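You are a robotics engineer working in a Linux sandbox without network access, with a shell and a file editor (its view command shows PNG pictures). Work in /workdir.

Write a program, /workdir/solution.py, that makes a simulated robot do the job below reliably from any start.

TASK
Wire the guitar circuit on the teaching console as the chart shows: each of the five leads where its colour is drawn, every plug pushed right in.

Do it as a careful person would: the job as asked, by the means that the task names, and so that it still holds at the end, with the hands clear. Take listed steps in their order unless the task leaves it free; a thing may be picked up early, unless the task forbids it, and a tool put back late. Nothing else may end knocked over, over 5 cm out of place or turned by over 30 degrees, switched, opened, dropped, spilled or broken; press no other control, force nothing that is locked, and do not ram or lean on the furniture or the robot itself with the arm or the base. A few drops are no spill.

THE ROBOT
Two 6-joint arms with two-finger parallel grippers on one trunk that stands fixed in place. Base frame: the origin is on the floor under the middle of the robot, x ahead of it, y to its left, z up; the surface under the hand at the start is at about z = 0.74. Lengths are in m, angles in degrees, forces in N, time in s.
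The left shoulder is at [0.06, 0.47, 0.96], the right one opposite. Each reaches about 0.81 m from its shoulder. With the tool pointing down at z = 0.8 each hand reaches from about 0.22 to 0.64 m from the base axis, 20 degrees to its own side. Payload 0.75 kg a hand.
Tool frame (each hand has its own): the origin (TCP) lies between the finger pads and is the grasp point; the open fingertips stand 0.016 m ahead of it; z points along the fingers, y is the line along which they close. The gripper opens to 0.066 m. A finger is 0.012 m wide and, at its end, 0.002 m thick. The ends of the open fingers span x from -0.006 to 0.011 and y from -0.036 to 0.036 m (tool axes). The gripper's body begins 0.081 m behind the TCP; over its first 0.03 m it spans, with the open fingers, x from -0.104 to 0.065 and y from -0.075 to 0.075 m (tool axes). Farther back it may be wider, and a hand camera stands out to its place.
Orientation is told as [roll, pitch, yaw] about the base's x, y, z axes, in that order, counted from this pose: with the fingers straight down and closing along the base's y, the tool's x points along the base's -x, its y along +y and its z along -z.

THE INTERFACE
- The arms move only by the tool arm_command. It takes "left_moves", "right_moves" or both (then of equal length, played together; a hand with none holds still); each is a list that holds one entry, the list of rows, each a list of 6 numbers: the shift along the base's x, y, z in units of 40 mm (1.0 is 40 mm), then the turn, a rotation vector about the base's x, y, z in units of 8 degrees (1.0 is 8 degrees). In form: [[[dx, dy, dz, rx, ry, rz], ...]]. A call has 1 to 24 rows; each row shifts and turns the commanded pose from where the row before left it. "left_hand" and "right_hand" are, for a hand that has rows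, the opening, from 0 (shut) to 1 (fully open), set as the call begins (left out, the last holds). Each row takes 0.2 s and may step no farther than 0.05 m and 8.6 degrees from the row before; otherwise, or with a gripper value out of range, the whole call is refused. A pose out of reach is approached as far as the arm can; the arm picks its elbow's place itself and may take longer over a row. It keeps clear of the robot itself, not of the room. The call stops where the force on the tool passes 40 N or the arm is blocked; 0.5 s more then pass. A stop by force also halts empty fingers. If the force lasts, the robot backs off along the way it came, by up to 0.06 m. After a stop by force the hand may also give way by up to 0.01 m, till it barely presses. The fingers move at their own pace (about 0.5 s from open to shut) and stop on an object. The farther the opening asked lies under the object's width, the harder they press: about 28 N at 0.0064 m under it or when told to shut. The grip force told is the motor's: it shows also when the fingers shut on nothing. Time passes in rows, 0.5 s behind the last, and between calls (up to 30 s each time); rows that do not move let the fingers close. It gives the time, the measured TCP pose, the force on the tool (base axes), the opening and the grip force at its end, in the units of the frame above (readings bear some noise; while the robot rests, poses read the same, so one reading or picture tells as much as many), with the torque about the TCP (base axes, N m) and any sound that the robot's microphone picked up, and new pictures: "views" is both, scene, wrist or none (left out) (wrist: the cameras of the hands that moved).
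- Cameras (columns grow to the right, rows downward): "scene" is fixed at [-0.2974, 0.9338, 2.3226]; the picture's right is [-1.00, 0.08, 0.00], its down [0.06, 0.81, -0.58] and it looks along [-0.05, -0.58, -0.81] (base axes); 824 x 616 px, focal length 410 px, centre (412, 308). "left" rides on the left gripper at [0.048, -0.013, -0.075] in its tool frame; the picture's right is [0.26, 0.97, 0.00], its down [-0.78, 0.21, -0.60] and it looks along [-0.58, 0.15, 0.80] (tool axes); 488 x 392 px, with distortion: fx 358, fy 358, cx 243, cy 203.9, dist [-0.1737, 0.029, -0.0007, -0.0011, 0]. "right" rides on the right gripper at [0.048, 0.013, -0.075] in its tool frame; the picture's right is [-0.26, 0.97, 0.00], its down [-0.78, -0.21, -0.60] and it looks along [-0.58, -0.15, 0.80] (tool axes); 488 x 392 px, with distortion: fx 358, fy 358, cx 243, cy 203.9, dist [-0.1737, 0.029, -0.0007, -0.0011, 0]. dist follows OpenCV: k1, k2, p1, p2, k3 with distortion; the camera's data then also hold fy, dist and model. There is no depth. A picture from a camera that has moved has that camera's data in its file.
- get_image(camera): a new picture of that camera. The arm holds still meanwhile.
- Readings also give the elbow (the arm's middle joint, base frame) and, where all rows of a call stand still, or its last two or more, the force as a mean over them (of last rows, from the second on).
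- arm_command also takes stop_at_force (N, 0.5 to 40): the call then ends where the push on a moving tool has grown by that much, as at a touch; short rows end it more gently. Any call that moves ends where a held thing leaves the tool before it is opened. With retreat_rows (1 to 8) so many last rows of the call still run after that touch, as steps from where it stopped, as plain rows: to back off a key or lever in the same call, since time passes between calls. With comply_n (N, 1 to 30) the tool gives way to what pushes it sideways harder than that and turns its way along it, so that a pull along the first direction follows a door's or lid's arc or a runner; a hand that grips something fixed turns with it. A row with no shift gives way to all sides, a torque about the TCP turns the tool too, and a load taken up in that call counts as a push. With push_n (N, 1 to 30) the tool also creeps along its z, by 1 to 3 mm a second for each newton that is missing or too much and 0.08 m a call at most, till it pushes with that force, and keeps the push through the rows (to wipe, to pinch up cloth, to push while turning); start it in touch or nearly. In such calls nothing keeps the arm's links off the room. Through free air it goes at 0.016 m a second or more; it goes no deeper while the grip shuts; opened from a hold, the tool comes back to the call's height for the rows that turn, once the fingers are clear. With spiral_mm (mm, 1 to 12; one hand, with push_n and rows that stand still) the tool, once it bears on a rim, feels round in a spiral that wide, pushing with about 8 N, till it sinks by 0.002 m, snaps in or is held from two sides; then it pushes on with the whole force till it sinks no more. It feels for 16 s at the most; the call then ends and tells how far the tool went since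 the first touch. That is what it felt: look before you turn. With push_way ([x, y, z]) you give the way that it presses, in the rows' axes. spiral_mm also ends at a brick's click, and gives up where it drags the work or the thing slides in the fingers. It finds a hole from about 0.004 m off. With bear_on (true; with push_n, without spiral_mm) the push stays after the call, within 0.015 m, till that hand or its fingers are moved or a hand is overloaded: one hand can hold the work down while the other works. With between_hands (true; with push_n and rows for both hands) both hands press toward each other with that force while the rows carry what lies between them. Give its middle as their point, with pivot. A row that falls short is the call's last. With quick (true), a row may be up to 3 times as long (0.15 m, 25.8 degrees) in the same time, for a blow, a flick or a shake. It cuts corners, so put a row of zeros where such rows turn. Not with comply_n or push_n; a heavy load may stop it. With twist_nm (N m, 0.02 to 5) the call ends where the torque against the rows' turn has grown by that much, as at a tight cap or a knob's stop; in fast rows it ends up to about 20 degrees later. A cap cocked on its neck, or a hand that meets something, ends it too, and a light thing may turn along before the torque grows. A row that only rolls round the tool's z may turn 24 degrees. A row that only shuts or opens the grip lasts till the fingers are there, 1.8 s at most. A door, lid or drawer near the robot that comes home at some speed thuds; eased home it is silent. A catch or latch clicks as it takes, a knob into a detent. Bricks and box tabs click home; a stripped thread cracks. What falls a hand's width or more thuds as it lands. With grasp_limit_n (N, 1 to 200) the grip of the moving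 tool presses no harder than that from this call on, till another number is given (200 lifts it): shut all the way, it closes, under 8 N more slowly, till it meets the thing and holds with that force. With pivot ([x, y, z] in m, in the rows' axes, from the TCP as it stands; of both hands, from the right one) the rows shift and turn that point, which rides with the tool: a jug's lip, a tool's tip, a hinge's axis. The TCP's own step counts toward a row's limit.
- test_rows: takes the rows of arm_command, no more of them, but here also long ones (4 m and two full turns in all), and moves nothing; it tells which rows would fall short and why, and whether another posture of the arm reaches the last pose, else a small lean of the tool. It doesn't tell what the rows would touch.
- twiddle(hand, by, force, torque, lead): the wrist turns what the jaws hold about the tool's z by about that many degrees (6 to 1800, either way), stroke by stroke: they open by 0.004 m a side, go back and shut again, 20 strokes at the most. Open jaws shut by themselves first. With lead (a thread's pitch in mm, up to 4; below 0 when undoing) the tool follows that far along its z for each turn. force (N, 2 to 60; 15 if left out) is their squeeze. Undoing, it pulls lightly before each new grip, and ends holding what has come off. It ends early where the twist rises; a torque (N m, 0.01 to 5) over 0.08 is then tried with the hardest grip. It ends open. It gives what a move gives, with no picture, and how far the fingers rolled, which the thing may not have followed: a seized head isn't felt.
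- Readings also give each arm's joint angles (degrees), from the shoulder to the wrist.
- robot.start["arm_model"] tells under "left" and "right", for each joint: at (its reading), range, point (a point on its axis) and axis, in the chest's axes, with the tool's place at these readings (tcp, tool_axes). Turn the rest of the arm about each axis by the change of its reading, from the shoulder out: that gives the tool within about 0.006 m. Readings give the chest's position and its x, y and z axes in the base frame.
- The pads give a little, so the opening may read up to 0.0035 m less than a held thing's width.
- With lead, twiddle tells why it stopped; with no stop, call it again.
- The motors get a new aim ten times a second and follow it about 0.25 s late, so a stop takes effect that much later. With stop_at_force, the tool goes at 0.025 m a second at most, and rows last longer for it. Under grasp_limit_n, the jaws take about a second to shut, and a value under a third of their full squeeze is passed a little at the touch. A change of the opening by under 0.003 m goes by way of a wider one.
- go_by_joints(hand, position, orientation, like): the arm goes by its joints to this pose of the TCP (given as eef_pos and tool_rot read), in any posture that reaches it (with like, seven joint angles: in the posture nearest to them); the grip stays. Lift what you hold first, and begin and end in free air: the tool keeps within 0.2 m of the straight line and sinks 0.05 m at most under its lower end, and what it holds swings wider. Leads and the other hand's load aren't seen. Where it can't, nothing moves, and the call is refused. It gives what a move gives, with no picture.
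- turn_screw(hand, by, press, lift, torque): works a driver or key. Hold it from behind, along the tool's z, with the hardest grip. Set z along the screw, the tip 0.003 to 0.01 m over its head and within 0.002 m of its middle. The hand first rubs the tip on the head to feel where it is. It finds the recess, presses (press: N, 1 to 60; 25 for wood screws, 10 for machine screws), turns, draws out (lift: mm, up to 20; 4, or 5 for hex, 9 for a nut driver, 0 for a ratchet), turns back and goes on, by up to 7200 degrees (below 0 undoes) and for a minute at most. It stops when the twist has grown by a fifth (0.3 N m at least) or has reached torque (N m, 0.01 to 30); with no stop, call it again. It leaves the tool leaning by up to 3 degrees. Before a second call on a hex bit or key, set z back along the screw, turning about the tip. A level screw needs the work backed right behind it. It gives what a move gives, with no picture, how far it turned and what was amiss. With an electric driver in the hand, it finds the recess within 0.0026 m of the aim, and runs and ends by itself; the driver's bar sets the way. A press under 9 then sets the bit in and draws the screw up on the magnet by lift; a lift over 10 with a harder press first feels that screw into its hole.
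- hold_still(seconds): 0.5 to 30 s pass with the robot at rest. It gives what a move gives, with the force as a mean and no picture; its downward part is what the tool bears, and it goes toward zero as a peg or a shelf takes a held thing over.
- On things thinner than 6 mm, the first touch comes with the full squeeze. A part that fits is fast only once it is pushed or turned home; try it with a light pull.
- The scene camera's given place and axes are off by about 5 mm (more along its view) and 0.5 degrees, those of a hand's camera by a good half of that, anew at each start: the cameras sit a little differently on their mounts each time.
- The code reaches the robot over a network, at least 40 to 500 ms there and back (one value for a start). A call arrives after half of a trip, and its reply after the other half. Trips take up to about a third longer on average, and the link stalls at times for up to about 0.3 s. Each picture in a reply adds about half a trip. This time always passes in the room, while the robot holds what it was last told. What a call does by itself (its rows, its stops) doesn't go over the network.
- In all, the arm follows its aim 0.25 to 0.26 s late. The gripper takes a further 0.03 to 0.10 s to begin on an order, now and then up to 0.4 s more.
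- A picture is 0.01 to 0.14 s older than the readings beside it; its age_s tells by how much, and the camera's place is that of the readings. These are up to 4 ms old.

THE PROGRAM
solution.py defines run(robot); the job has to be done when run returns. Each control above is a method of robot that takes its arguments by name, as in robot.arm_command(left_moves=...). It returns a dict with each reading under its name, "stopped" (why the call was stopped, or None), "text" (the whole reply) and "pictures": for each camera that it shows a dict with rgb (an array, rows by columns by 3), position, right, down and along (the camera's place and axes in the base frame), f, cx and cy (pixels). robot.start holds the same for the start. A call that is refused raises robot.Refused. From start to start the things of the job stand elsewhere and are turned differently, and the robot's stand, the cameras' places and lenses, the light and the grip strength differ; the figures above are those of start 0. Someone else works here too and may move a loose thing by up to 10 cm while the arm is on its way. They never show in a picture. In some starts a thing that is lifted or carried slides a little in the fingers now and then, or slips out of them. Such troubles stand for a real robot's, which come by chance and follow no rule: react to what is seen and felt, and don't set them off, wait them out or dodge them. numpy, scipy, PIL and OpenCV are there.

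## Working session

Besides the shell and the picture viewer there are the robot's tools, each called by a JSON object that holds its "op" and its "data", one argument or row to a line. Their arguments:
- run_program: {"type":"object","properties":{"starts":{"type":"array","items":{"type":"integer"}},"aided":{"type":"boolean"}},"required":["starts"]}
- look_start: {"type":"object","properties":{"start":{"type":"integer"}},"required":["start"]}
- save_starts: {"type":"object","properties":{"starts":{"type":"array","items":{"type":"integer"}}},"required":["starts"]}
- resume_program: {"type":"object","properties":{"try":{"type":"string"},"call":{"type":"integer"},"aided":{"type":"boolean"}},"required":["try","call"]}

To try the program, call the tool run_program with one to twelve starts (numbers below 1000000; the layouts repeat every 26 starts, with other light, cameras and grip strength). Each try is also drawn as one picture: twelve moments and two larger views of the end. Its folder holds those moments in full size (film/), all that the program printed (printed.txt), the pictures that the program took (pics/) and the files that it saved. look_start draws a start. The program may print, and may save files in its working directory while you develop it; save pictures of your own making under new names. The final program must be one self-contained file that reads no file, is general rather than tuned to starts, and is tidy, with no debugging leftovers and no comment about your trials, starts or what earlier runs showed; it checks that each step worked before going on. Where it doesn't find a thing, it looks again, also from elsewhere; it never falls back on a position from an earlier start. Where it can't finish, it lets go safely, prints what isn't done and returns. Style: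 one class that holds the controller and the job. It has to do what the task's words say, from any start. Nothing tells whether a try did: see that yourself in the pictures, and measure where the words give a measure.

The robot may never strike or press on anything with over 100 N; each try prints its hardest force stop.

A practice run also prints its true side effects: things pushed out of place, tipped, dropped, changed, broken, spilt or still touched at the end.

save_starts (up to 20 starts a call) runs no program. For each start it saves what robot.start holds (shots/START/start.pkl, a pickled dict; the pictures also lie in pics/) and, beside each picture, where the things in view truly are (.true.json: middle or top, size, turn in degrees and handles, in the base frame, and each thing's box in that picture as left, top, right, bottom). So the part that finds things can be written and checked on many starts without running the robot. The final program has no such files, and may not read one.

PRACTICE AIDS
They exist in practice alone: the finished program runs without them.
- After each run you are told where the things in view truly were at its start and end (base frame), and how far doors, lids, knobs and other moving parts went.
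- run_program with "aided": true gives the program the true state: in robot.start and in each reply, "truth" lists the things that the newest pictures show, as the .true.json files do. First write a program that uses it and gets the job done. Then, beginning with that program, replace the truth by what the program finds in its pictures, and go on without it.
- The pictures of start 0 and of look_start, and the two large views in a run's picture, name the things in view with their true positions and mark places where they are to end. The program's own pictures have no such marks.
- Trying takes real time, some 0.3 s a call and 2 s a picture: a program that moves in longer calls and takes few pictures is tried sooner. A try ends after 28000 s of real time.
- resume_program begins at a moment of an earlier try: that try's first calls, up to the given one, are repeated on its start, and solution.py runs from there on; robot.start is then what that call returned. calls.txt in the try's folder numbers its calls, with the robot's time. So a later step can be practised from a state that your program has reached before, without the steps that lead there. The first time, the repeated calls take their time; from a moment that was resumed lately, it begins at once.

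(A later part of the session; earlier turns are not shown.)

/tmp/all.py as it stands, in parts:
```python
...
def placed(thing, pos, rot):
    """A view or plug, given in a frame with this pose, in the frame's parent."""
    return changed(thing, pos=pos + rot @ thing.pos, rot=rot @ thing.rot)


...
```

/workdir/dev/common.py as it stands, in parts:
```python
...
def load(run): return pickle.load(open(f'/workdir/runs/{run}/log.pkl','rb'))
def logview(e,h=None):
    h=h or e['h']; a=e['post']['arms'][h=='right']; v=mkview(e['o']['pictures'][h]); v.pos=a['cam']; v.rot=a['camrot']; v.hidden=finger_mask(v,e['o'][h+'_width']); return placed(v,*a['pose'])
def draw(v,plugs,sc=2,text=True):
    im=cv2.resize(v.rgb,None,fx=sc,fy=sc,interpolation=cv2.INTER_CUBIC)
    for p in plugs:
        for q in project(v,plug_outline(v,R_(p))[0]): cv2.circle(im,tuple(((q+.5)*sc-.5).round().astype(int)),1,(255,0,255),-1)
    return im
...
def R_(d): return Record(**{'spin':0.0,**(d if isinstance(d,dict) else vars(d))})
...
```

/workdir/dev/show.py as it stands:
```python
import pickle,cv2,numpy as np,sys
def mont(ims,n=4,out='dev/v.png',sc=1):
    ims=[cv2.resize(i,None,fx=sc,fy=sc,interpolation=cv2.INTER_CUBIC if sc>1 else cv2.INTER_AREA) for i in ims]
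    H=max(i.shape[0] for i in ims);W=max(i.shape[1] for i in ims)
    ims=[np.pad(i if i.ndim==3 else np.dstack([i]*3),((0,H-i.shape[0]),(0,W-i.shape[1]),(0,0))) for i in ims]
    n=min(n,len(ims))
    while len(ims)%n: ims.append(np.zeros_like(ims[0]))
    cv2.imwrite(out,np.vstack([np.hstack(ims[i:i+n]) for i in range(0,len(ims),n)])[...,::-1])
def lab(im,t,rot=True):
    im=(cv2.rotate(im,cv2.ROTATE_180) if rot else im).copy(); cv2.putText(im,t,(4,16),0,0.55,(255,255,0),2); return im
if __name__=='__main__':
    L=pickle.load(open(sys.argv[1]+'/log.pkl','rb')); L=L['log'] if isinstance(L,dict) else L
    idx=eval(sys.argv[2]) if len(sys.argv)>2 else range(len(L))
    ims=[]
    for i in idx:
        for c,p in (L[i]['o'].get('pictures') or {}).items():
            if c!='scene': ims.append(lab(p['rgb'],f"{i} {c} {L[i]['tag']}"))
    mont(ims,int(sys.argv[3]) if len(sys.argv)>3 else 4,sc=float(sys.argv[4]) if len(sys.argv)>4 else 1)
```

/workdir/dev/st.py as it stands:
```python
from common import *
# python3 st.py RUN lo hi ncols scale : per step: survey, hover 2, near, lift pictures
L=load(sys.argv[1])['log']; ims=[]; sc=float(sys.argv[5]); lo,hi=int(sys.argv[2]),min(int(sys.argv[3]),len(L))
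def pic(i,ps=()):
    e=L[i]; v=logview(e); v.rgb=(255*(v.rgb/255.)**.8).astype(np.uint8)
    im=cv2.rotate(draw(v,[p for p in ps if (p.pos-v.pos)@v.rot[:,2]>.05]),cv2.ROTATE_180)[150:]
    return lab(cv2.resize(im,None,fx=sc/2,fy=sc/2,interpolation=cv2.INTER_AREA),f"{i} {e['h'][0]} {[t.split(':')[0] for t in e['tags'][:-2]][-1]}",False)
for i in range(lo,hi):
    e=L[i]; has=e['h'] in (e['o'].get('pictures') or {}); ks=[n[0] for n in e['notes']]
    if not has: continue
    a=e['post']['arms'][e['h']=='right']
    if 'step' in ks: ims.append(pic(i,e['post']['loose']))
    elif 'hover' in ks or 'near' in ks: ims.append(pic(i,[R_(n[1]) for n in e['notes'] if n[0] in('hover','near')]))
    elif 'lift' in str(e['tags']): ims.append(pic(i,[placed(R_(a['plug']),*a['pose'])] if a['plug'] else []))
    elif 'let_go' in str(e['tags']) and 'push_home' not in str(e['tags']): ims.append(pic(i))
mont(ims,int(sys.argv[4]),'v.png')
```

{"op": "run_program", "data": {
  "starts": [3,5,6,7,8,9,10,11,12,13,14,16],
  "aided": true
}}

```text
start 3: the program ran to its end; ended at 926 s after 530 calls; force stops 0; side effects: none; picture: runs/025_start3/film.png
truly, at the start (base frame, m): red lead middle [0.272, -0.002, 0.744]; red plug middle [0.398, 0.057, 0.746], turned -74.0 degrees; red plug middle [0.399, 0.004, 0.746], turned -72.0 degrees; yellow lead middle [0.314, 0.234, 0.743]; yellow plug middle [0.443, 0.197, 0.746], turned -118.0 degrees; yellow plug middle [0.418, 0.149, 0.746], turned -118.0 degrees; blue lead middle [0.273, -0.07, 0.744]; blue plug middle [0.393, -0.043, 0.747], turned -94.0 degrees; blue plug middle [0.413, -0.093, 0.746], turned -89.0 degrees; green lead middle [0.276, -0.226, 0.744]; green plug middle [0.403, -0.263, 0.747],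 turned -115.0 degrees; green plug middle [0.38, -0.311, 0.746], turned -116.0 degrees; white lead middle [0.312, -0.2, 0.744]; white plug middle [0.436, -0.147, 0.746], turned -79.0 degrees; white plug middle [0.445, -0.2, 0.746], turned -80.0 degrees
truly, at the end (base frame, m): red lead middle [0.407, 0.131, 0.759]; red plug middle [0.536, 0.078, 0.772], turned -90.0 degrees; yellow lead middle [0.414, 0.101, 0.757]; yellow plug middle [0.536, 0.133, 0.772], turned -90.0 degrees; yellow plug middle [0.536, 0.023, 0.772], turned -90.0 degrees; blue lead middle [0.421, -0.08, 0.76]; blue plug middle [0.536, -0.032, 0.772], turned -91.0 degrees; green lead middle [0.416, -0.19, 0.761]; green plug middle [0.536, -0.087, 0.772], turned -90.0 degrees; white lead middle [0.413, -0.212, 0.757]; white plug middle [0.536, -0.142, 0.772], turned -90.0 degrees; knurled brass nut middle [0.485, 0.54, 0.745], turned -90.0 degrees; hand rest middle [0.482, 0.655, 0.745], turned 0.0 degrees
9 lY3 59 lY1 108 rW9 153 rW6 199 rB7 249 rG5 302 rG8 352 rB4 403 lR0   447: the red plug is not seen right in
451 rR~ 468 lR2 | 10 1763

start 5: the program ran to its end; ended at 1146 s after 584 calls; force stops 0; side effects: none; picture: runs/025_start5/film.png
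truly, at the start (base frame, m): red lead middle [0.312, -0.081, 0.744]; red plug middle [0.438, -0.021, 0.746], turned -76.0 degrees; red plug middle [0.439, -0.074, 0.746], turned -73.0 degrees; yellow lead middle [0.295, 0.101, 0.743]; yellow plug middle [0.427, 0.083, 0.746], turned -110.0 degrees; yellow plug middle [0.409, 0.032, 0.746], turned -110.0 degrees; blue lead middle [0.274, -0.152, 0.744]; blue plug middle [0.397, -0.128, 0.747], turned -94.0 degrees; blue plug middle [0.412, -0.175, 0.746], turned -90.0 degrees; green lead middle [0.326, -0.407, 0.743]; green plug middle [0.444, -0.344, 0.746], turned -73.0 degrees; green plug middle [0.46, -0.396, 0.746], turned -73.0 degrees; white plug middle [0.411, -0.222, 0.746], turned -95.0 degrees; white plug middle [0.407, -0.276, 0.746], turned -95.0 degrees
truly, at the end (base frame, m): red lead middle [0.426, 0.015, 0.76]; red plug middle [0.536, -0.022, 0.772], turned -90.0 degrees; red plug middle [0.536, 0.087, 0.772], turned -90.0 degrees; yellow lead middle [0.432, -0.065, 0.765]; yellow plug middle [0.536, 0.032, 0.772], turned -90.0 degrees; yellow plug middle [0.536, -0.078, 0.772], turned -90.0 degrees; blue lead middle [0.412, -0.223, 0.759]; blue plug middle [0.536, -0.132, 0.772], turned -90.0 degrees; blue plug middle [0.536, -0.297, 0.772], turned -90.0 degrees; green lead middle [0.426, -0.245, 0.76]; green plug middle [0.536, -0.188, 0.772], turned -90.0 degrees; green plug middle [0.536, -0.352, 0.772], turned -90.0 degrees; white lead middle [0.43, -0.31, 0.759]; white plug middle [0.536, -0.407, 0.772], turned -91.0 degrees; white plug middle [0.536, -0.243, 0.772], turned -90.0 degrees; knurled brass nut middle [0.485, 0.44, 0.745], turned -90.0 degrees
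9 lY3 57 lY1 106 rG5 155 rG8 204 rW6 251 rB7 300 rR2 348 rW9 365 rW9 384 rB~ 401 rW~   403: the white plug is no longer there
406 lR0 456 rW~ 473 rW9 521 rB4 | 10 1965

start 6: the program ran to its end; ended at 1052 s after 596 calls; force stops 0; side effects: none; picture: runs/025_start6/film.png
truly, at the start (base frame, m): red lead middle [0.315, 0.129, 0.744]; red plug middle [0.432, 0.187, 0.746], turned -81.0 degrees; red plug middle [0.454, 0.123, 0.747], turned -83.0 degrees; yellow lead middle [0.324, 0.237, 0.743]; yellow plug middle [0.455, 0.276, 0.746], turned -83.0 degrees; yellow plug middle [0.454, 0.221, 0.746], turned -89.0 degrees; blue lead middle [0.338, 0.11, 0.759]; blue plug middle [0.454, 0.063, 0.747], turned -137.0 degrees; blue plug middle [0.442, 0.025, 0.746], turned -4.0 degrees; green lead middle [0.338, -0.247, 0.743]; green plug middle [0.451, -0.175, 0.746], turned -69.0 degrees; green plug middle [0.47, -0.225, 0.746], turned -69.0 degrees; white lead middle [0.319, -0.074, 0.743]; white plug middle [0.45, -0.049, 0.746], turned -91.0 degrees; white plug middle [0.449, -0.103, 0.746], turned -91.0 degrees
truly, at the end (base frame, m): red lead middle [0.448, 0.183, 0.766]; red plug middle [0.536, 0.287, 0.772], turned -90.0 degrees; yellow lead middle [0.414, 0.153, 0.756]; yellow plug middle [0.536, 0.232, 0.772], turned -90.0 degrees; yellow plug middle [0.536, 0.123, 0.772], turned -90.0 degrees; blue lead middle [0.452, 0.033, 0.77]; blue plug middle [0.536, 0.067, 0.772], turned 90.0 degrees; blue plug middle [0.536, -0.097, 0.772], turned 90.0 degrees; green lead middle [0.418, -0.087, 0.757]; green plug middle [0.536, 0.013, 0.772], turned -90.0 degrees; green plug middle [0.536, -0.153, 0.772], turned -90.0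 degrees; white lead middle [0.417, -0.118, 0.753]; white plug middle [0.536, -0.042, 0.772], turned -91.0 degrees; knurled brass nut middle [0.485, 0.64, 0.745], turned -90.0 degrees
9 rG5   62: the green plug is not seen right in
85 rG8 133 lY3 181 lY1 229 lR2 278 rW9 327 rW6 376 lR0 423 lB4 470 lB~   472: the blue plug is no longer there
488 rB7   498: the right arm was stopped
503 lB~   512: the fingers did not get a clean hold of the blue plug
517 lB~ 537 rB7 | 10 1937

start 7: the program ran to its end; ended at 1016 s after 583 calls; force stops 0; side effects: none; picture: runs/025_start7/film.png
truly, at the start (base frame, m): red lead middle [0.331, 0.075, 0.743]; red plug middle [0.46, 0.107, 0.746], turned -88.0 degrees; red plug middle [0.463, 0.053, 0.746], turned -88.0 degrees; yellow lead middle [0.316, 0.193, 0.743]; yellow plug middle [0.448, 0.213, 0.746], turned -93.0 degrees; yellow plug middle [0.445, 0.16, 0.746], turned -93.0 degrees; blue lead middle [0.342, -0.129, 0.745]; blue plug middle [0.444, -0.03, 0.746], turned -54.0 degrees; blue plug middle [0.459, -0.085, 0.746], turned -53.0 degrees; green lead middle [0.283, -0.204, 0.746]; green plug middle [0.395, -0.257, 0.747], turned -135.0 degrees; green plug middle [0.379, -0.308, 0.746], turned -127.0 degrees; white lead middle [0.316, -0.147, 0.746]; white plug middle [0.452, -0.138, 0.747], turned -98.0 degrees; white plug middle [0.439, -0.19, 0.746], turned -98.0 degrees
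truly, at the end (base frame, m): red lead middle [0.409, 0.12, 0.757]; red plug middle [0.536, 0.188, 0.772], turned -90.0 degrees; red plug middle [0.536, 0.078, 0.772], turned -90.0 degrees; yellow lead middle [0.411, 0.092, 0.758]; yellow plug middle [0.536, 0.133, 0.772], turned -90.0 degrees; yellow plug middle [0.536, 0.023, 0.772], turned -90.0 degrees; blue lead middle [0.421, -0.147, 0.759]; blue plug middle [0.536, -0.032, 0.772], turned -90.0 degrees; blue plug middle [0.536, -0.197, 0.772], turned -90.0 degrees; green lead middle [0.416, -0.181, 0.759]; green plug middle [0.536, -0.087, 0.772], turned -90.0 degrees; green plug middle [0.536, -0.252, 0.772], turned -90.0 degrees; white lead middle [0.419, -0.202, 0.758]; white plug middle [0.536, -0.142, 0.772], turned -90.0 degrees; white plug middle [0.536, -0.307, 0.772], turned -90.0 degrees; hand rest middle [0.482, 0.655, 0.745], turned 0.0 degrees
9 lY3 60 lY1 111 rG5 157 rG8 205 rW9 251 rB7 (261 shed) 301 rB4 351 lR0 402 rW~   404: the white plug is no longer there
407 rW6   410: the white plug is no longer there
413 lR2   423: the fingers did not get a clean hold of the red plug
426 lR2 (436 shed) 481 rW~   483: the white plug is no longer there
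484 rW6   553: the white plug is not seen right in
| 10 1866

start 8: the program ran to its end; ended at 1081 s after 548 calls; force stops 0; side effects: none; picture: runs/025_start8/film.png
truly, at the start (base frame, m): red lead middle [0.341, 0.01, 0.744]; red plug middle [0.473, -0.012, 0.746], turned -109.0 degrees; red plug middle [0.454, -0.06, 0.747], turned -109.0 degrees; yellow lead middle [0.273, 0.125, 0.743]; yellow plug middle [0.405, 0.103, 0.746], turned -111.0 degrees; yellow plug middle [0.386, 0.052, 0.746], turned -111.0 degrees; blue lead middle [0.34, -0.064, 0.744]; blue plug middle [0.454, -0.119, 0.746], turned -130.0 degrees; blue plug middle [0.435, -0.166, 0.746], turned -127.0 degrees; green lead middle [0.355, -0.458, 0.743]; green plug middle [0.459, -0.374, 0.746], turned -63.0 degrees; green plug middle [0.484, -0.422, 0.746], turned -63.0 degrees; white lead middle [0.357, -0.268, 0.743]; white plug middle [0.486, -0.233, 0.746], turned -87.0 degrees; white plug middle [0.489, -0.287, 0.746], turned -87.0 degrees
truly, at the end (base frame, m): red lead middle [0.413, 0.02, 0.757]; red plug middle [0.536, 0.087, 0.772], turned -90.0 degrees; red plug middle [0.536, -0.022, 0.772], turned -90.0 degrees; yellow lead middle [0.411, -0.013, 0.753]; yellow plug middle [0.536, 0.033, 0.772], turned -90.0 degrees; yellow plug middle [0.536, -0.077, 0.772], turned -90.0 degrees; blue lead middle [0.411, -0.213, 0.757]; green lead middle [0.413, -0.286, 0.757]; green plug middle [0.536, -0.353, 0.772], turned -90.0 degrees; white lead middle [0.413, -0.314, 0.757]; white plug middle [0.536, -0.407, 0.772], turned -90.0 degrees; hand rest middle [0.482, 0.555, 0.745], turned 0.0 degrees
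9 rG5 55 rG8 103 lY3 151 lY1 200 rW9 246 rW6 294 lR0 343 rB7 391 rB4 438 rR2   440: the red plug is no longer there
468 rR~ 487 rR2 | 10 1854

start 9: the program ran to its end; ended at 979 s after 526 calls; force stops 0; side effects: none; picture: runs/025_start9/film.png
truly, at the start (base frame, m): red lead middle [0.286, -0.022, 0.743]; red plug middle [0.417, 0.007, 0.746], turned -89.0 degrees; red plug middle [0.418, -0.047, 0.746], turned -89.0 degrees; yellow lead middle [0.286, 0.099, 0.743]; yellow plug middle [0.419, 0.113, 0.746], turned -95.0 degrees; yellow plug middle [0.414, 0.06, 0.746], turned -95.0 degrees; blue lead middle [0.306, -0.149, 0.743]; blue plug middle [0.439, -0.137, 0.746], turned -96.0 degrees; blue plug middle [0.433, -0.19, 0.746], turned -96.0 degrees; green lead middle [0.312, -0.479, 0.742]; green plug middle [0.401, -0.379, 0.746], turned -53.0 degrees; green plug middle [0.433, -0.422, 0.746], turned -53.0 degrees; white lead middle [0.33, -0.324, 0.743]; white plug middle [0.441, -0.25, 0.746], turned -68.0 degrees; white plug middle [0.461, -0.3, 0.746], turned -68.0 degrees
truly, at the end (base frame, m): red lead middle [0.408, 0.039, 0.756]; red plug middle [0.536, 0.087, 0.772], turned -90.0 degrees; red plug middle [0.536, -0.023, 0.772], turned -90.0 degrees; yellow lead middle [0.407, -0.027, 0.758]; yellow plug middle [0.536, 0.032, 0.772], turned -90.0 degrees; yellow plug middle [0.536, -0.077, 0.772], turned -90.0 degrees; blue lead middle [0.411, -0.214, 0.758]; blue plug middle [0.536, -0.132, 0.772], turned -90.0 degrees; blue plug middle [0.536, -0.297, 0.772], turned -90.0 degrees; green lead middle [0.413, -0.285, 0.757]; green plug middle [0.536, -0.352, 0.772], turned -90.0 degrees; white lead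 middle [0.413, -0.31, 0.756]; white plug middle [0.536, -0.407, 0.772], turned -90.0 degrees; knurled brass nut middle [0.485, 0.44, 0.745], turned -90.0 degrees; hand rest middle [0.482, 0.555, 0.745], turned 0.0 degrees
9 rG5 57 lY3 106 lR0 154 lY1 205 rG8   259: the green plug is not seen right in
275 rB4 322 rW6 368 rW9 417 rR2 466 rB7 | 10 1694

start 10: the program ran to its end; ended at 912 s after 509 calls; force stops 0; side effects: none; picture: runs/025_start10/film.png
truly, at the start (base frame, m): red lead middle [0.327, -0.018, 0.743]; red plug middle [0.433, 0.07, 0.746], turned -60.0 degrees; red plug middle [0.452, 0.02, 0.746], turned -63.0 degrees; yellow lead middle [0.32, 0.135, 0.743]; yellow plug middle [0.43, 0.211, 0.746], turned -67.0 degrees; yellow plug middle [0.451, 0.162, 0.746], turned -67.0 degrees; blue lead middle [0.341, -0.112, 0.759]; blue plug middle [0.456, -0.057, 0.747], turned -154.0 degrees; blue plug middle [0.474, -0.117, 0.746], turned 89.0 degrees; green lead middle [0.352, -0.201, 0.743]; green plug middle [0.478, -0.251, 0.746], turned -124.0 degrees; green plug middle [0.445, -0.293, 0.746], turned -116.0 degrees; white lead middle [0.317, -0.161, 0.744]; white plug middle [0.449, -0.145, 0.746], turned -97.0 degrees; white plug middle [0.446, -0.199, 0.747], turned -96.0 degrees
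truly, at the end (base frame, m): red lead middle [0.408, 0.12, 0.757]; red plug middle [0.536, 0.188, 0.772], turned -90.0 degrees; red plug middle [0.536, 0.077, 0.772], turned -89.0 degrees; yellow lead middle [0.411, 0.098, 0.754]; yellow plug middle [0.536, 0.133, 0.772], turned -90.0 degrees; yellow plug middle [0.536, 0.023, 0.772], turned -90.0 degrees; blue lead middle [0.412, -0.112, 0.764]; blue plug middle [0.536, -0.032, 0.772], turned 90.0 degrees; green lead middle [0.419, -0.195, 0.757]; green plug middle [0.536, -0.087, 0.772], turned -90.0 degrees; white lead middle [0.412, -0.219, 0.756]; white plug middle [0.536, -0.142, 0.772], turned -90.0 degrees; hand rest middle [0.482, 0.655, 0.745], turned 0.0 degrees
9 lY3   19: the yellow plug slipped out
22 lY3 68 lY1 116 rB4 165 rG5 212 rG8 260 lR0 307 rW9 352 rB7 (364 shed) 403 rW6 451 lR2 | 10 1671

start 11: the program ran to its end; ended at 921 s after 560 calls; force stops 0; side effects: none; picture: runs/025_start11/film.png
truly, at the start (base frame, m): red lead middle [0.331, 0.055, 0.744]; red plug middle [0.46, 0.1, 0.746], turned -82.0 degrees; red plug middle [0.459, 0.055, 0.747], turned -76.0 degrees; yellow lead middle [0.34, 0.213, 0.743]; yellow plug middle [0.471, 0.242, 0.746], turned -89.0 degrees; yellow plug middle [0.472, 0.188, 0.746], turned -89.0 degrees; blue lead middle [0.344, 0.0, 0.744]; blue plug middle [0.476, -0.014, 0.746], turned -107.0 degrees; blue plug middle [0.462, -0.063, 0.746], turned -110.0 degrees; green lead middle [0.321, -0.308, 0.743]; green plug middle [0.454, -0.295, 0.746], turned -96.0 degrees; green plug middle [0.449, -0.349, 0.746], turned -96.0 degrees; white lead middle [0.349, -0.215, 0.743]; white plug middle [0.454, -0.133, 0.746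], turned -64.0 degrees; white plug middle [0.478, -0.181, 0.746], turned -64.0 degrees
truly, at the end (base frame, m): red lead middle [0.415, 0.107, 0.758]; red plug middle [0.536, 0.077, 0.772], turned -90.0 degrees; yellow lead middle [0.408, 0.087, 0.756]; yellow plug middle [0.536, 0.133, 0.772], turned -90.0 degrees; yellow plug middle [0.536, 0.023, 0.772], turned -90.0 degrees; blue lead middle [0.411, -0.116, 0.759]; blue plug middle [0.536, -0.033, 0.772], turned -90.0 degrees; green lead middle [0.413, -0.185, 0.757]; green plug middle [0.536, -0.088, 0.772], turned -90.0 degrees; white lead middle [0.413, -0.213, 0.757]; white plug middle [0.536, -0.307, 0.772], turned -90.0 degrees; hand rest middle [0.482, 0.655, 0.745], turned 0.0 degrees
9 lY3 56 lY1 104 rG5 151 rG8 197 rW9 244 rW6 293 lR0 341 rB7 392 lB4   405: the blue plug sits badly between the fingers
414 rR~ 432 lR2 481 rB4 498 rB4 | 10 1785

start 12: the program ran to its end; ended at 979 s after 504 calls; force stops 0; side effects: none; picture: runs/025_start12/film.png
truly, at the start (base frame, m): red lead middle [0.29, 0.103, 0.743]; red plug middle [0.42, 0.073, 0.746], turned -115.0 degrees; red plug middle [0.397, 0.024, 0.746], turned -115.0 degrees; yellow lead middle [0.344, 0.215, 0.743]; yellow plug middle [0.47, 0.259, 0.746], turned -83.0 degrees; yellow plug middle [0.477, 0.205, 0.746], turned -83.0 degrees; blue lead middle [0.354, -0.032, 0.743]; blue plug middle [0.482, 0.008, 0.746], turned -84.0 degrees; blue plug middle [0.487, -0.046, 0.746], turned -84.0 degrees; green lead middle [0.319, -0.327, 0.743]; green plug middle [0.443, -0.276, 0.746], turned -79.0 degrees; green plug middle [0.453, -0.329, 0.746], turned -79.0 degrees; white lead middle [0.337,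 -0.205, 0.743]; white plug middle [0.443, -0.124, 0.746], turned -65.0 degrees; white plug middle [0.467, -0.173, 0.746], turned -65.0 degrees
truly, at the end (base frame, m): red lead middle [0.408, 0.124, 0.758]; red plug middle [0.536, 0.078, 0.772], turned -90.0 degrees; yellow lead middle [0.412, 0.101, 0.756]; yellow plug middle [0.536, 0.133, 0.772], turned -90.0 degrees; yellow plug middle [0.536, 0.023, 0.772], turned -90.0 degrees; blue lead middle [0.411, -0.115, 0.758]; blue plug middle [0.536, -0.032, 0.772], turned -90.0 degrees; green lead middle [0.415, -0.19, 0.757]; green plug middle [0.536, -0.087, 0.772], turned -90.0 degrees; white lead middle [0.412, -0.218, 0.756]; white plug middle [0.536, -0.142, 0.772], turned -91.0 degrees; white plug middle [0.536, -0.307, 0.772], turned -90.0 degrees; knurled brass nut middle [0.485, 0.54, 0.745], turned -90.0 degrees; hand rest middle [0.482, 0.655, 0.745], turned 0.0 degrees
9 lY3 58 lY1 106 rG5 152 rG8 200 lR0 247 rW9   257: the white plug slipped out
260 rW9 305 rB7 352 rW6 398 rB4 447 lR2 | 10 1697

start 13: the program ran to its end; ended at 1016 s after 527 calls; force stops 0; side effects: none; picture: runs/025_start13/film.png
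truly, at the start (base frame, m): red lead middle [0.355, 0.054, 0.743]; red plug middle [0.485, 0.084, 0.746], turned -89.0 degrees; red plug middle [0.486, 0.03, 0.746], turned -89.0 degrees; yellow lead middle [0.329, 0.261, 0.743]; yellow plug middle [0.462, 0.25, 0.746], turned -106.0 degrees; yellow plug middle [0.447, 0.198, 0.746], turned -106.0 degrees; blue lead middle [0.314, -0.039, 0.744]; blue plug middle [0.453, -0.021, 0.746], turned -90.0 degrees; blue plug middle [0.436, -0.076, 0.746], turned -95.0 degrees; green lead middle [0.349, -0.362, 0.743]; green plug middle [0.474, -0.314, 0.746], turned -80.0 degrees; green plug middle [0.483, -0.367, 0.746], turned -80.0 degrees; white lead middle [0.307, -0.091, 0.744]; white plug middle [0.418, -0.133, 0.747], turned -127.0 degrees; white plug middle [0.419, -0.18, 0.746], turned -123.0 degrees
truly, at the end (base frame, m): red lead middle [0.408, 0.124, 0.757]; red plug middle [0.536, 0.078, 0.772], turned -90.0 degrees; yellow lead middle [0.416, 0.102, 0.754]; yellow plug middle [0.536, 0.133, 0.772], turned -90.0 degrees; yellow plug middle [0.536, 0.023, 0.772], turned -90.0 degrees; blue lead middle [0.416, -0.128, 0.761]; blue plug middle [0.536, -0.032, 0.772], turned -90.0 degrees; green lead middle [0.422, -0.196, 0.755]; green plug middle [0.536, -0.087, 0.772], turned -90.0 degrees; white lead middle [0.415, -0.217, 0.754]; white plug middle [0.536, -0.307, 0.772], turned -90.0 degrees; knurled brass nut middle [0.485, 0.54, 0.745], turned -90.0 degrees; hand rest middle [0.482, 0.655, 0.745], turned 0.0 degrees
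9 lY3 57 lY1 106 rG5 153 rG8 201 lR0 249 rW9 295 rW6 345 rB7 395 rB4 449 lR2 466 lR2 | 10 1725

start 14: the program ran to its end; ended at 858 s after 535 calls; force stops 1, the hardest at 40 N; side effects: none; picture: runs/025_start14/film.png
truly, at the start (base frame, m): red lead middle [0.335, 0.111, 0.743]; red plug middle [0.463, 0.073, 0.746], turned -118.0 degrees; red plug middle [0.438, 0.025, 0.746], turned -118.0 degrees; yellow lead middle [0.328, 0.227, 0.743]; yellow plug middle [0.462, 0.216, 0.746], turned -106.0 degrees; yellow plug middle [0.447, 0.164, 0.746], turned -106.0 degrees; blue lead middle [0.299, -0.074, 0.743]; blue plug middle [0.432, -0.057, 0.746], turned -94.0 degrees; blue plug middle [0.428, -0.111, 0.746], turned -94.0 degrees; green lead middle [0.351, -0.343, 0.743]; green plug middle [0.477, -0.3, 0.746], turned -83.0 degrees; green plug middle [0.484, -0.353, 0.746], turned -83.0 degrees; white lead middle [0.324, -0.166, 0.743]; white plug middle [0.457, -0.163, 0.746], turned -100.0 degrees; white plug middle [0.448, -0.216, 0.746], turned -100.0 degrees
truly, at the end (base frame, m): red lead middle [0.408, 0.124, 0.758]; red plug middle [0.536, 0.187, 0.772], turned -90.0 degrees; red plug middle [0.536, 0.077, 0.772], turned -90.0 degrees; yellow lead middle [0.412, 0.101, 0.756]; yellow plug middle [0.536, 0.133, 0.772], turned -90.0 degrees; yellow plug middle [0.536, 0.023, 0.772], turned -90.0 degrees; blue lead middle [0.411, -0.114, 0.757]; blue plug middle [0.536, -0.032, 0.772], turned -90.0 degrees; blue plug middle [0.536, -0.197, 0.772], turned -90.0 degrees; green lead middle [0.417, -0.193, 0.767]; green plug middle [0.536, -0.088, 0.772], turned -89.0 degrees; green plug middle [0.536, -0.253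, 0.772], turned -90.0 degrees; white lead middle [0.412, -0.215, 0.755]; white plug middle [0.536, -0.143, 0.772], turned -90.0 degrees; white plug middle [0.536, -0.307, 0.772], turned -90.0 degrees; knurled brass nut middle [0.485, 0.54, 0.745], turned -90.0 degrees
9 rG5 56 rG8 104 lY3 151 lY1 200 rW6 250 lR0 300 rB4 349 rW9 398 lR2 450 rB7 (462 shed)   467: a cable is caught on the blue plug
474 rB7 | 10 1649

start 16: the program ran to its end; ended at 835 s after 520 calls; force stops 0; side effects: none; picture: runs/025_start16/film.png
truly, at the start (base frame, m): red lead middle [0.314, 0.122, 0.745]; red plug middle [0.435, 0.144, 0.748], turned 107.0 degrees; red plug middle [0.442, 0.083, 0.746], turned 71.0 degrees; yellow lead middle [0.346, 0.27, 0.743]; yellow plug middle [0.479, 0.275, 0.746], turned -99.0 degrees; yellow plug middle [0.471, 0.222, 0.746], turned -99.0 degrees; blue lead middle [0.309, 0.036, 0.743]; blue plug middle [0.444, -0.002, 0.746], turned -115.0 degrees; blue plug middle [0.409, -0.039, 0.746], turned -109.0 degrees; green lead middle [0.307, -0.264, 0.743]; green plug middle [0.439, -0.244, 0.746], turned -93.0 degrees; green plug middle [0.436, -0.298, 0.746], turned -93.0 degrees; white lead middle [0.332, -0.12, 0.743]; white plug middle [0.464, -0.095, 0.746], turned -91.0 degrees; white plug middle [0.463, -0.149, 0.746], turned -91.0 degrees
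truly, at the end (base frame, m): red lead middle [0.418, 0.174, 0.761]; red plug middle [0.536, 0.128, 0.772], turned 90.0 degrees; yellow lead middle [0.407, 0.136, 0.76]; yellow plug middle [0.536, 0.073, 0.772], turned -91.0 degrees; blue lead middle [0.411, -0.064, 0.759]; blue plug middle [0.536, 0.018, 0.772], turned -90.0 degrees; green lead middle [0.413, -0.135, 0.758]; green plug middle [0.536, -0.037, 0.772], turned -90.0 degrees; white lead middle [0.413, -0.161, 0.757]; white plug middle [0.536, -0.092, 0.772], turned -90.0 degrees
9 lY3 57 lY1 106 rG5 155 rG8 204 rW6 254 rW9 304 lB4 356 lR0 405 lR2 457 rB7 | 10 1563
```

```bash
cd /workdir/dev; cp -r ../src src_025; python3 lg.py 025_start3 "range(443,451)" | cut -c1-170; echo; python3 lg.py 025_start6 "list(range(36,62,2))+list(range(61,84,2))" | cut -c1-170; echo; python3 lg.py 025_start9 "range(244,275,2)" | cut -c1-170; echo;  python3 lg.py 025_start7 "range(530,572,3)" | cut -c1-170
```

```text
443 l plug_in/push_home [-27.  11.   8.] 12.0   T[536. 187. 772.] 1 90 | push [32.5  0.  -2.5] [ 0.1  0.3 -0. ] True
444 l take/plug_in [-11.   2.  12.] 12.0   T[536. 188. 772.] 0 91 | 
445 l push_home/let_go [-7.  4.  2.] 22.7    | 
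446 l push_home/let_go [ 8. -4. -4.] 22.7    | 
447 l inspect/travel [ 6. -6. -2.] 39.9    | socket 0 0.2
448 l look_from/travel [ 0.  2. -4.] 65.8    | socket 0 -0.9 ; socket 1 -1.2 ; socket 2 None ; socket 3 -0.4 ; socket 4 -0.5
449 l travel/park [ 4. -3.  3.] 65.8    | 
450 r look_from/travel [-2. -5. -3.] 65.8    | socket 5 -1.1 ; socket 6 0.1 ; socket 7 1.4 ; socket 8 -1.1 ; socket 9 1.3 ; step red 2

36 r plug_in/push_home [-14. -10.   3.] 12.0   T[517.  13. 773.] -1 88 | push [12.3  0.9 -1.1] [ 0.   0.3 -0. ] False
38 r plug_in/push_home [-3. -1.  1.] 12.0   T[519.  13. 773.] -1 89 | push [14.   1.1 -1.3] [-0.3  0.2  0.2] False
40 r plug_in/push_home [-16. -12.   3.] 12.0   T[523.  13. 772.] -1 89 | push [18.6  1.4 -1.5] [ 0.2 -0.3 -0.3] False
42 r plug_in/push_home [-15.  -9.   3.] 12.0   T[524.  13. 772.] -1 89 | push [19.8  1.8 -2.5] [-0.2  0.4  0.4] False
44 r plug_in/push_home [-21. -13.   1.] 12.0   T[525.  13. 771.] -1 91 | push [20.5  2.  -3.8] [-0.3  0.4  0.1] False
46 r plug_in/push_home [-16.  -9.   4.] 12.0   T[525.  14. 771.] -2 91 | push [20.7  2.6 -3.7] [-0.3  0.4  0.4] False
48 r plug_in/push_home [-5.  2.  8.] 12.0   T[525.  14. 771.] -1 92 | push [22.   2.7 -4.3] [ 0.5  0.1 -0.1] False
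50 r plug_in/push_home [-25. -11.  -1.] 12.0   T[526.  13. 772.] -1 90 | push [22.3  1.8 -3. ] [-0.   0.1 -0.2] False
52 r plug_in/push_home [-5.  9.  6.] 11.9   T[526.  13. 772.] -2 90 | push [22.6  2.1 -2.7] [ 0.4 -0.1  0. ] False
54 r plug_in/push_home [-32. -16.  -0.] 12.0   T[526.  13. 772.] -2 90 | push [22.5  1.7 -3. ] [-0.4  0.4 -0.3] False
56 r plug_in/push_home [-24. -12.  -1.] 12.0   T[526.  13. 772.] -1 90 | push [22.4  1.8 -2.6] [-0.3 -0.3  0.1] False
58 r plug_in/push_home [-10.   1.   7.] 11.9   T[526.  13. 773.] -3 89 | push [22.7  2.5 -2.4] [ 0.2  0.5 -0.1] False
60 r push_home/let_go [-14.  -9.   3.] 23.4    | 
61 r push_home/let_go [ 9.  8. -3.] 23.0    | socket 5 10.2
63 r work/inspect [-6. -6.  2.] 24.0    | 
65 r work/inspect [-8. -7.  2.] 24.0    | 
67 r inspect/push_home [-6. -4.  4.] 11.9   T[525.  13. 772.] -1 90 | push [19.8  0.6  0. ] [-0.1 -0.   0.1] False
69 r inspect/push_home [-16. -13.   6.] 11.9   T[526.  13. 772.] -1 90 | push [20.1  0.8 -0.8] [-0.2  0.4 -0.2] False
71 r inspect/push_home [-18. -10.   5.] 11.9   T[526.  13. 772.] -1 91 | push [20.4  1.5 -1.4] [0.  0.6 0.5] False
73 r inspect/push_home [-22. -13.   5.] 11.9   T[526.  13. 771.] -1 91 | push [20.5  1.7 -1.5] [-0.3  0.4  0.5] False
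75 r inspect/push_home [-18.  -7.   2.] 11.9   T[529.  13. 771.] 0 91 | push [23.7  1.  -0.7] [-0.  -0.1  0.2] False
77 r inspect/push_home [-21.  -9.   0.] 11.9   T[532.  13. 772.] 0 91 | push [26.8  1.  -0.9] [ 0.1 -0.   0.2] False
79 r inspect/push_home [-23. -11.   3.] 11.9   T[536.  13. 772.] 0 91 | push [30.9  0.7 -0.8] [0.1 0.2 0.3] True
81 r work/inspect [-3. -4.  8.] 11.9   T[536.  13. 772.] 0 91 | 
83 r push_home/let_go [ 8.  8. -2.] 23.0    | socket 5 -0.3

244 r plug_in/push_home [-17.  -2.  -1.] 11.9   T[ 533. -353.  772.] 0 89 | push [28.2 -0.3 -0.9] [ 0.  -0.3  0. ] False
246 r plug_in/push_home [-30.  -4.   3.] 12.0   T[ 533. -353.  773.] 0 89 | push [28.7 -0.8 -1.6] [-0.   0.3 -0.8] False
248 r plug_in/push_home [-26.  -0.   6.] 11.9   T[ 533. -352.  773.] 0 89 | push [28.8 -0.9 -1.8] [ 0.   0.5 -0.9] False
250 r plug_in/push_home [-27.  -1.   3.] 11.9   T[ 533. -352.  773.] 0 88 | push [28.7 -0.8 -1.8] [ 0.1  0.6 -0.8] False
252 r plug_in/push_home [-26.   1.   8.] 11.9   T[ 533. -352.  773.] 0 88 | push [28.8 -0.6 -1.9] [ 0.3  0.6 -0.5] False
254 r plug_in/push_home [-36.  -4.  -2.] 11.9   T[ 533. -353.  773.] 0 89 | push [28.5 -0.5 -1.6] [ 0.1  0.5 -0.4] False
256 r take/plug_in [-9. -2. 10.] 11.9   T[ 533. -353.  773.] 0 89 | 
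258 r push_home/let_go [-0.  0. -4.] 22.9    | socket 8 2.5
260 r work/inspect [-6. -1.  2.] 23.7    | 
262 r work/inspect [-6. -2.  2.] 23.7    | 
264 r inspect/push_home [-9. -2.  2.] 11.7   T[ 533. -353.  772.] 0 89 | push [27.4 -0.5 -0.2] [ 0.2  0.2 -0.1] False
266 r inspect/push_home [-18.  -4.   5.] 11.6   T[ 534. -353.  772.] 0 89 | push [28.  -0.  -0.5] [-0.   0.6 -0.1] False
268 r inspect/push_home [-15.  -1.   2.] 11.6 snap  T[ 535. -353.  772.] 0 89 | push [29.1 -0.2 -0.6] [0.  0.6 0.2] True
270 r inspect/push_home [-22.  -2.   5.] 11.6   T[ 536. -353.  772.] 0 89 | push [30.4  0.  -0.6] [0.1 0.4 0.1] True
272 r push_home/let_go [-5. -1.  2.] 22.8    | 
274 r look_from/travel [ 2.  0. -4.] 65.9    | socket 5 -0.8 ; socket 6 None ; socket 7 None ; socket 8 -0.9 ; socket 9 None ; step blue 4

530 r plug_in/push_home [-10.  -8.   2.] 11.4   T[ 517. -142.  772.] 0 89 | push [11.3  0.6  0.3] [-0.1  0.1 -0.2] False
533 r plug_in/push_home [-16.  -9.   2.] 11.3   T[ 523. -143.  772.] 0 89 | push [17.2  0.7  0.2] [-0.2  0.2  0.4] False
536 r plug_in/push_home [-15.  -5.   4.] 11.3   T[ 525. -142.  773.] 0 89 | push [19.2  1.2  0. ] [ 0.   0.6 -0. ] False
539 r plug_in/push_home [-13.  -2.   5.] 11.3   T[ 529. -142.  772.] 0 90 | push [23.5  1.2  0.1] [ 0.  -0.1  0.1] False
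542 r plug_in/push_home [-33. -16.   3.] 11.3   T[ 529. -143.  773.] 1 89 | push [23.8  1.7 -0.1] [-0.5  0.7  1. ] False
545 r plug_in/push_home [-31. -17.  -3.] 11.2   T[ 529. -143.  773.] 0 89 | push [23.5  1.6 -0. ] [-0.4  0.4  0.5] False
548 r plug_in/push_home [-21.  -8.   2.] 11.3   T[ 529. -142.  772.] 0 89 | push [23.3  1.3  0.1] [-0.2 -0.  -0.1] False
551 r push_home/let_go [2. 2. 0.] 23.2    | 
554 r work/inspect [-7. -5.  2.] 24.0    | 
557 r work/inspect [-8. -6.  1.] 12.0   T[ 529. -142.  772.] -1 90 | 
560 r inspect/push_home [-13.  -7.   2.] 11.9   T[ 529. -142.  772.] -1 90 | push [23.5  0.6 -0.4] [-0.1  0.3  0.1] False
563 r inspect/push_home [-14.  -5.   2.] 11.9   T[ 533. -142.  772.] 0 90 | push [27.2  0.7 -0.5] [0.3 0.3 0.3] False
566 r inspect/push_home [-26. -10.   6.] 11.9   T[ 536. -142.  772.] -1 90 | push [30.7  0.9 -0.6] [-0.1  0.3 -0. ] True
569 r push_home/let_go [ 8.  5. -3.] 23.0    | socket 6 -0.3
```

```bash
cd /workdir/dev; cat > st2.py <<'E'
from common import *
# python3 st2.py "[('RUN',lo,hi)]" ncols scale : like st.py for several runs
ims=[]; sc=float(sys.argv[3])
def pic(i,ps=()):
    e=L[i]; v=logview(e); v.rgb=(255*(v.rgb/255.)**.8).astype(np.uint8)
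    im=cv2.rotate(draw(v,[p for p in ps if (p.pos-v.pos)@v.rot[:,2]>.05]),cv2.ROTATE_180)[150:]
    return lab(cv2.resize(im,None,fx=sc/2,fy=sc/2,interpolation=cv2.INTER_AREA),f"{run[9:]}:{i} {e['h'][0]} {[t.split(':')[0] for t in e['tags'][:-2]][-1]}",False)
for run,lo,hi in eval(sys.argv[1]):
  L=load(run)['log']
  for i in range(lo,min(hi,len(L))):
    e=L[i]; has=e['h'] in (e['o'].get('pictures') or {}); ks=[n[0] for n in e['notes']]
    if not has: continue
    a=e['post']['arms'][e['h']=='right']
    if 'step' in ks: ims.append(pic(i,e['post']['loose']))
    elif 'hover' in ks or 'near' in ks: ims.append(pic(i,[R_(n[1]) for n in e['notes'] if n[0] in('hover','near')]))
    elif 'lift' in str(e['tags']): ims.append(pic(i,[placed(R_(a['plug']),*a['pose'])] if a['plug'] else []))
    elif 'let_go' in str(e['tags']) and 'push_home' not in str(e['tags']): ims.append(pic(i))
mont(ims,int(sys.argv[2]),'v.png')
E
python3 st2.py "[('025_start7',401,412),('025_start7',480,488),('025_start5',400,404),('025_start8',437,482)]" 6 .62; for a in "7 403 409 482 485" "5 402" "8 439 469" "6 471"; do set -- $a; s=$1; shift; python3 lg.py 025_start$s "[$(echo $@ | tr ' ' ',')]" | cut -c1-150; done
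```

```text
403 r examine/travel [-6. -8.  1.] 65.4    | hover white [ -66.92 -129.19    6.5 ] r[  0.     0.   -80.67] b0.00 s0.00
409 r examine/travel [-8. -8.  2.] 65.4    | hover white [ -30.43 -185.88    6.5 ] r[  0.     0.   -61.67] b0.30 s0.56
482 r examine/travel [-7. -8.  1.] 65.4    | hover white [ -65.42 -131.67    3.5 ] r[  0.   0. -45.] b0.00 s0.00
485 r examine/travel [-8. -6.  1.] 65.4    | hover white [ -55.83 -167.12   34.19] r[  1.34  -5.09 -63.99] b0.81 s0.89 ; landing 0.0 -5.0 [-13.08  27.
402 r examine/travel [-4. -6.  2.] 65.8    | hover white [-27.84  70.19   6.5 ] r[  0.     0.   -41.79] b0.32 s0.29
439 r examine/travel [-2. -7.  1.] 65.8    | hover red [-106.98   41.96    6.5 ] r[ 0.    0.   24.95] b0.06 s0.02
469 r examine/travel [-4. -6.  2.] 65.8    | 
471 l examine/travel [-5.  7.  1.] 65.9    | hover blue [-81.09 -22.34   6.5 ] r[ 0.   0.  -6.9] b0.30 s0.00
```

View /workdir/dev/v.png

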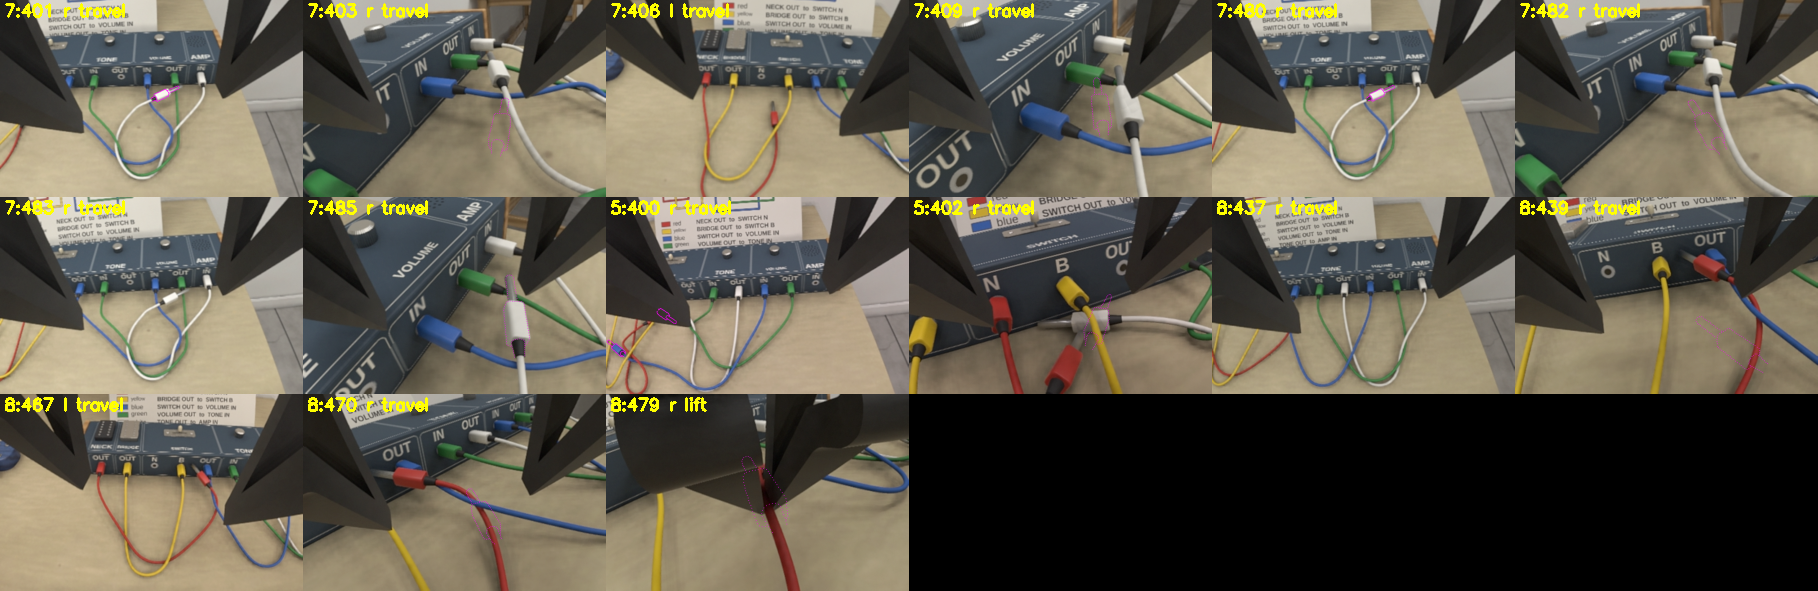

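```bash
cd /workdir/dev; python3 st2.py "[('025_start5',347,400),('025_start5',455,473),('025_start6',469,548)]" 8 .48; python3 lg.py 025_start6 "range(494,503)" | cut -c1-190; python3 pk.py 025_start5 025_start6 | sed 's/  */ /g'
```

```text
494 r take/pick [-10. -10.   9.] 19.7    | 
495 r take/pick [ -7. -10.  14.] 19.5    | grasp [ 6.4  0.8 11.1]
496 r take/pick [ 8.  4. 15.] 9.7   T[477.  11. 746.] 110 90 | 
497 r pick/lift [-8. -7.  2.] 0.0  stopped in row 8 (right hand): the held thing left the tool; the commanded pose is now the measured one  | 
498 r recover/let_go [-3. -1. -1.] 22.4    | 
499 r recover/let_go [ 9.  7. -2.] 23.1    | 
500 r look_from/travel [-0. -0. -4.] 65.9    | socket 7 None ; socket 8 0.1 ; socket 9 -0.1
501 r travel/park [4. 3. 1.] 65.9    | 
502 l look_from/travel [-5.  4. -1.] 65.9    | socket 0 -0.0 ; socket 1 0.1 ; socket 2 -0.5 ; step blue 7
5 349 w [-135. -57. 6.] -21 h0.11 t0.34 land -30 0 [0. 0. 0.] w-1.0
5 367 w [-213. -44. 6.] 38 h0.39 t0.11 land -6 0 [0. 0. 0.] w-1.0
5 386 b [-32. 97. 6.] 43 h0.55 t0.23 land -34 0 [0. 0. 0.] w-1.0
5 407 r [-60. 108. 14.] -41 h0.00 t0.00 land -12 0 [-66.75 37.34 0. ] w-1.0
5 457 w [-26. 72. 10.] 57 h0.01 t0.02 land -21 0 [-45.19 -42.23 0. ] w-1.0
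6 328 w [-99. -89. 6.] 3 h0.14 t0.03 land 6 0 [-44.02 -17.68 0. ] w-1.0
6 489 b [-72. -27. 10.] 105 h0.21 t0.32 land 0 0 [ 4.73 -76.34 0. ] w-1.0 the right arm was stopped
6 504 b [-70. -34. 6.] -66 h0.00 t0.03 land -21 0 [-17.18 74.53 0. ] w-1.0 the fingers did not get a clean hold o
6 519 b [-89. -42. 6.] -73 h0.00 t0.00 land -34 0 [-8.03 76.06 0. ] w-1.0
```

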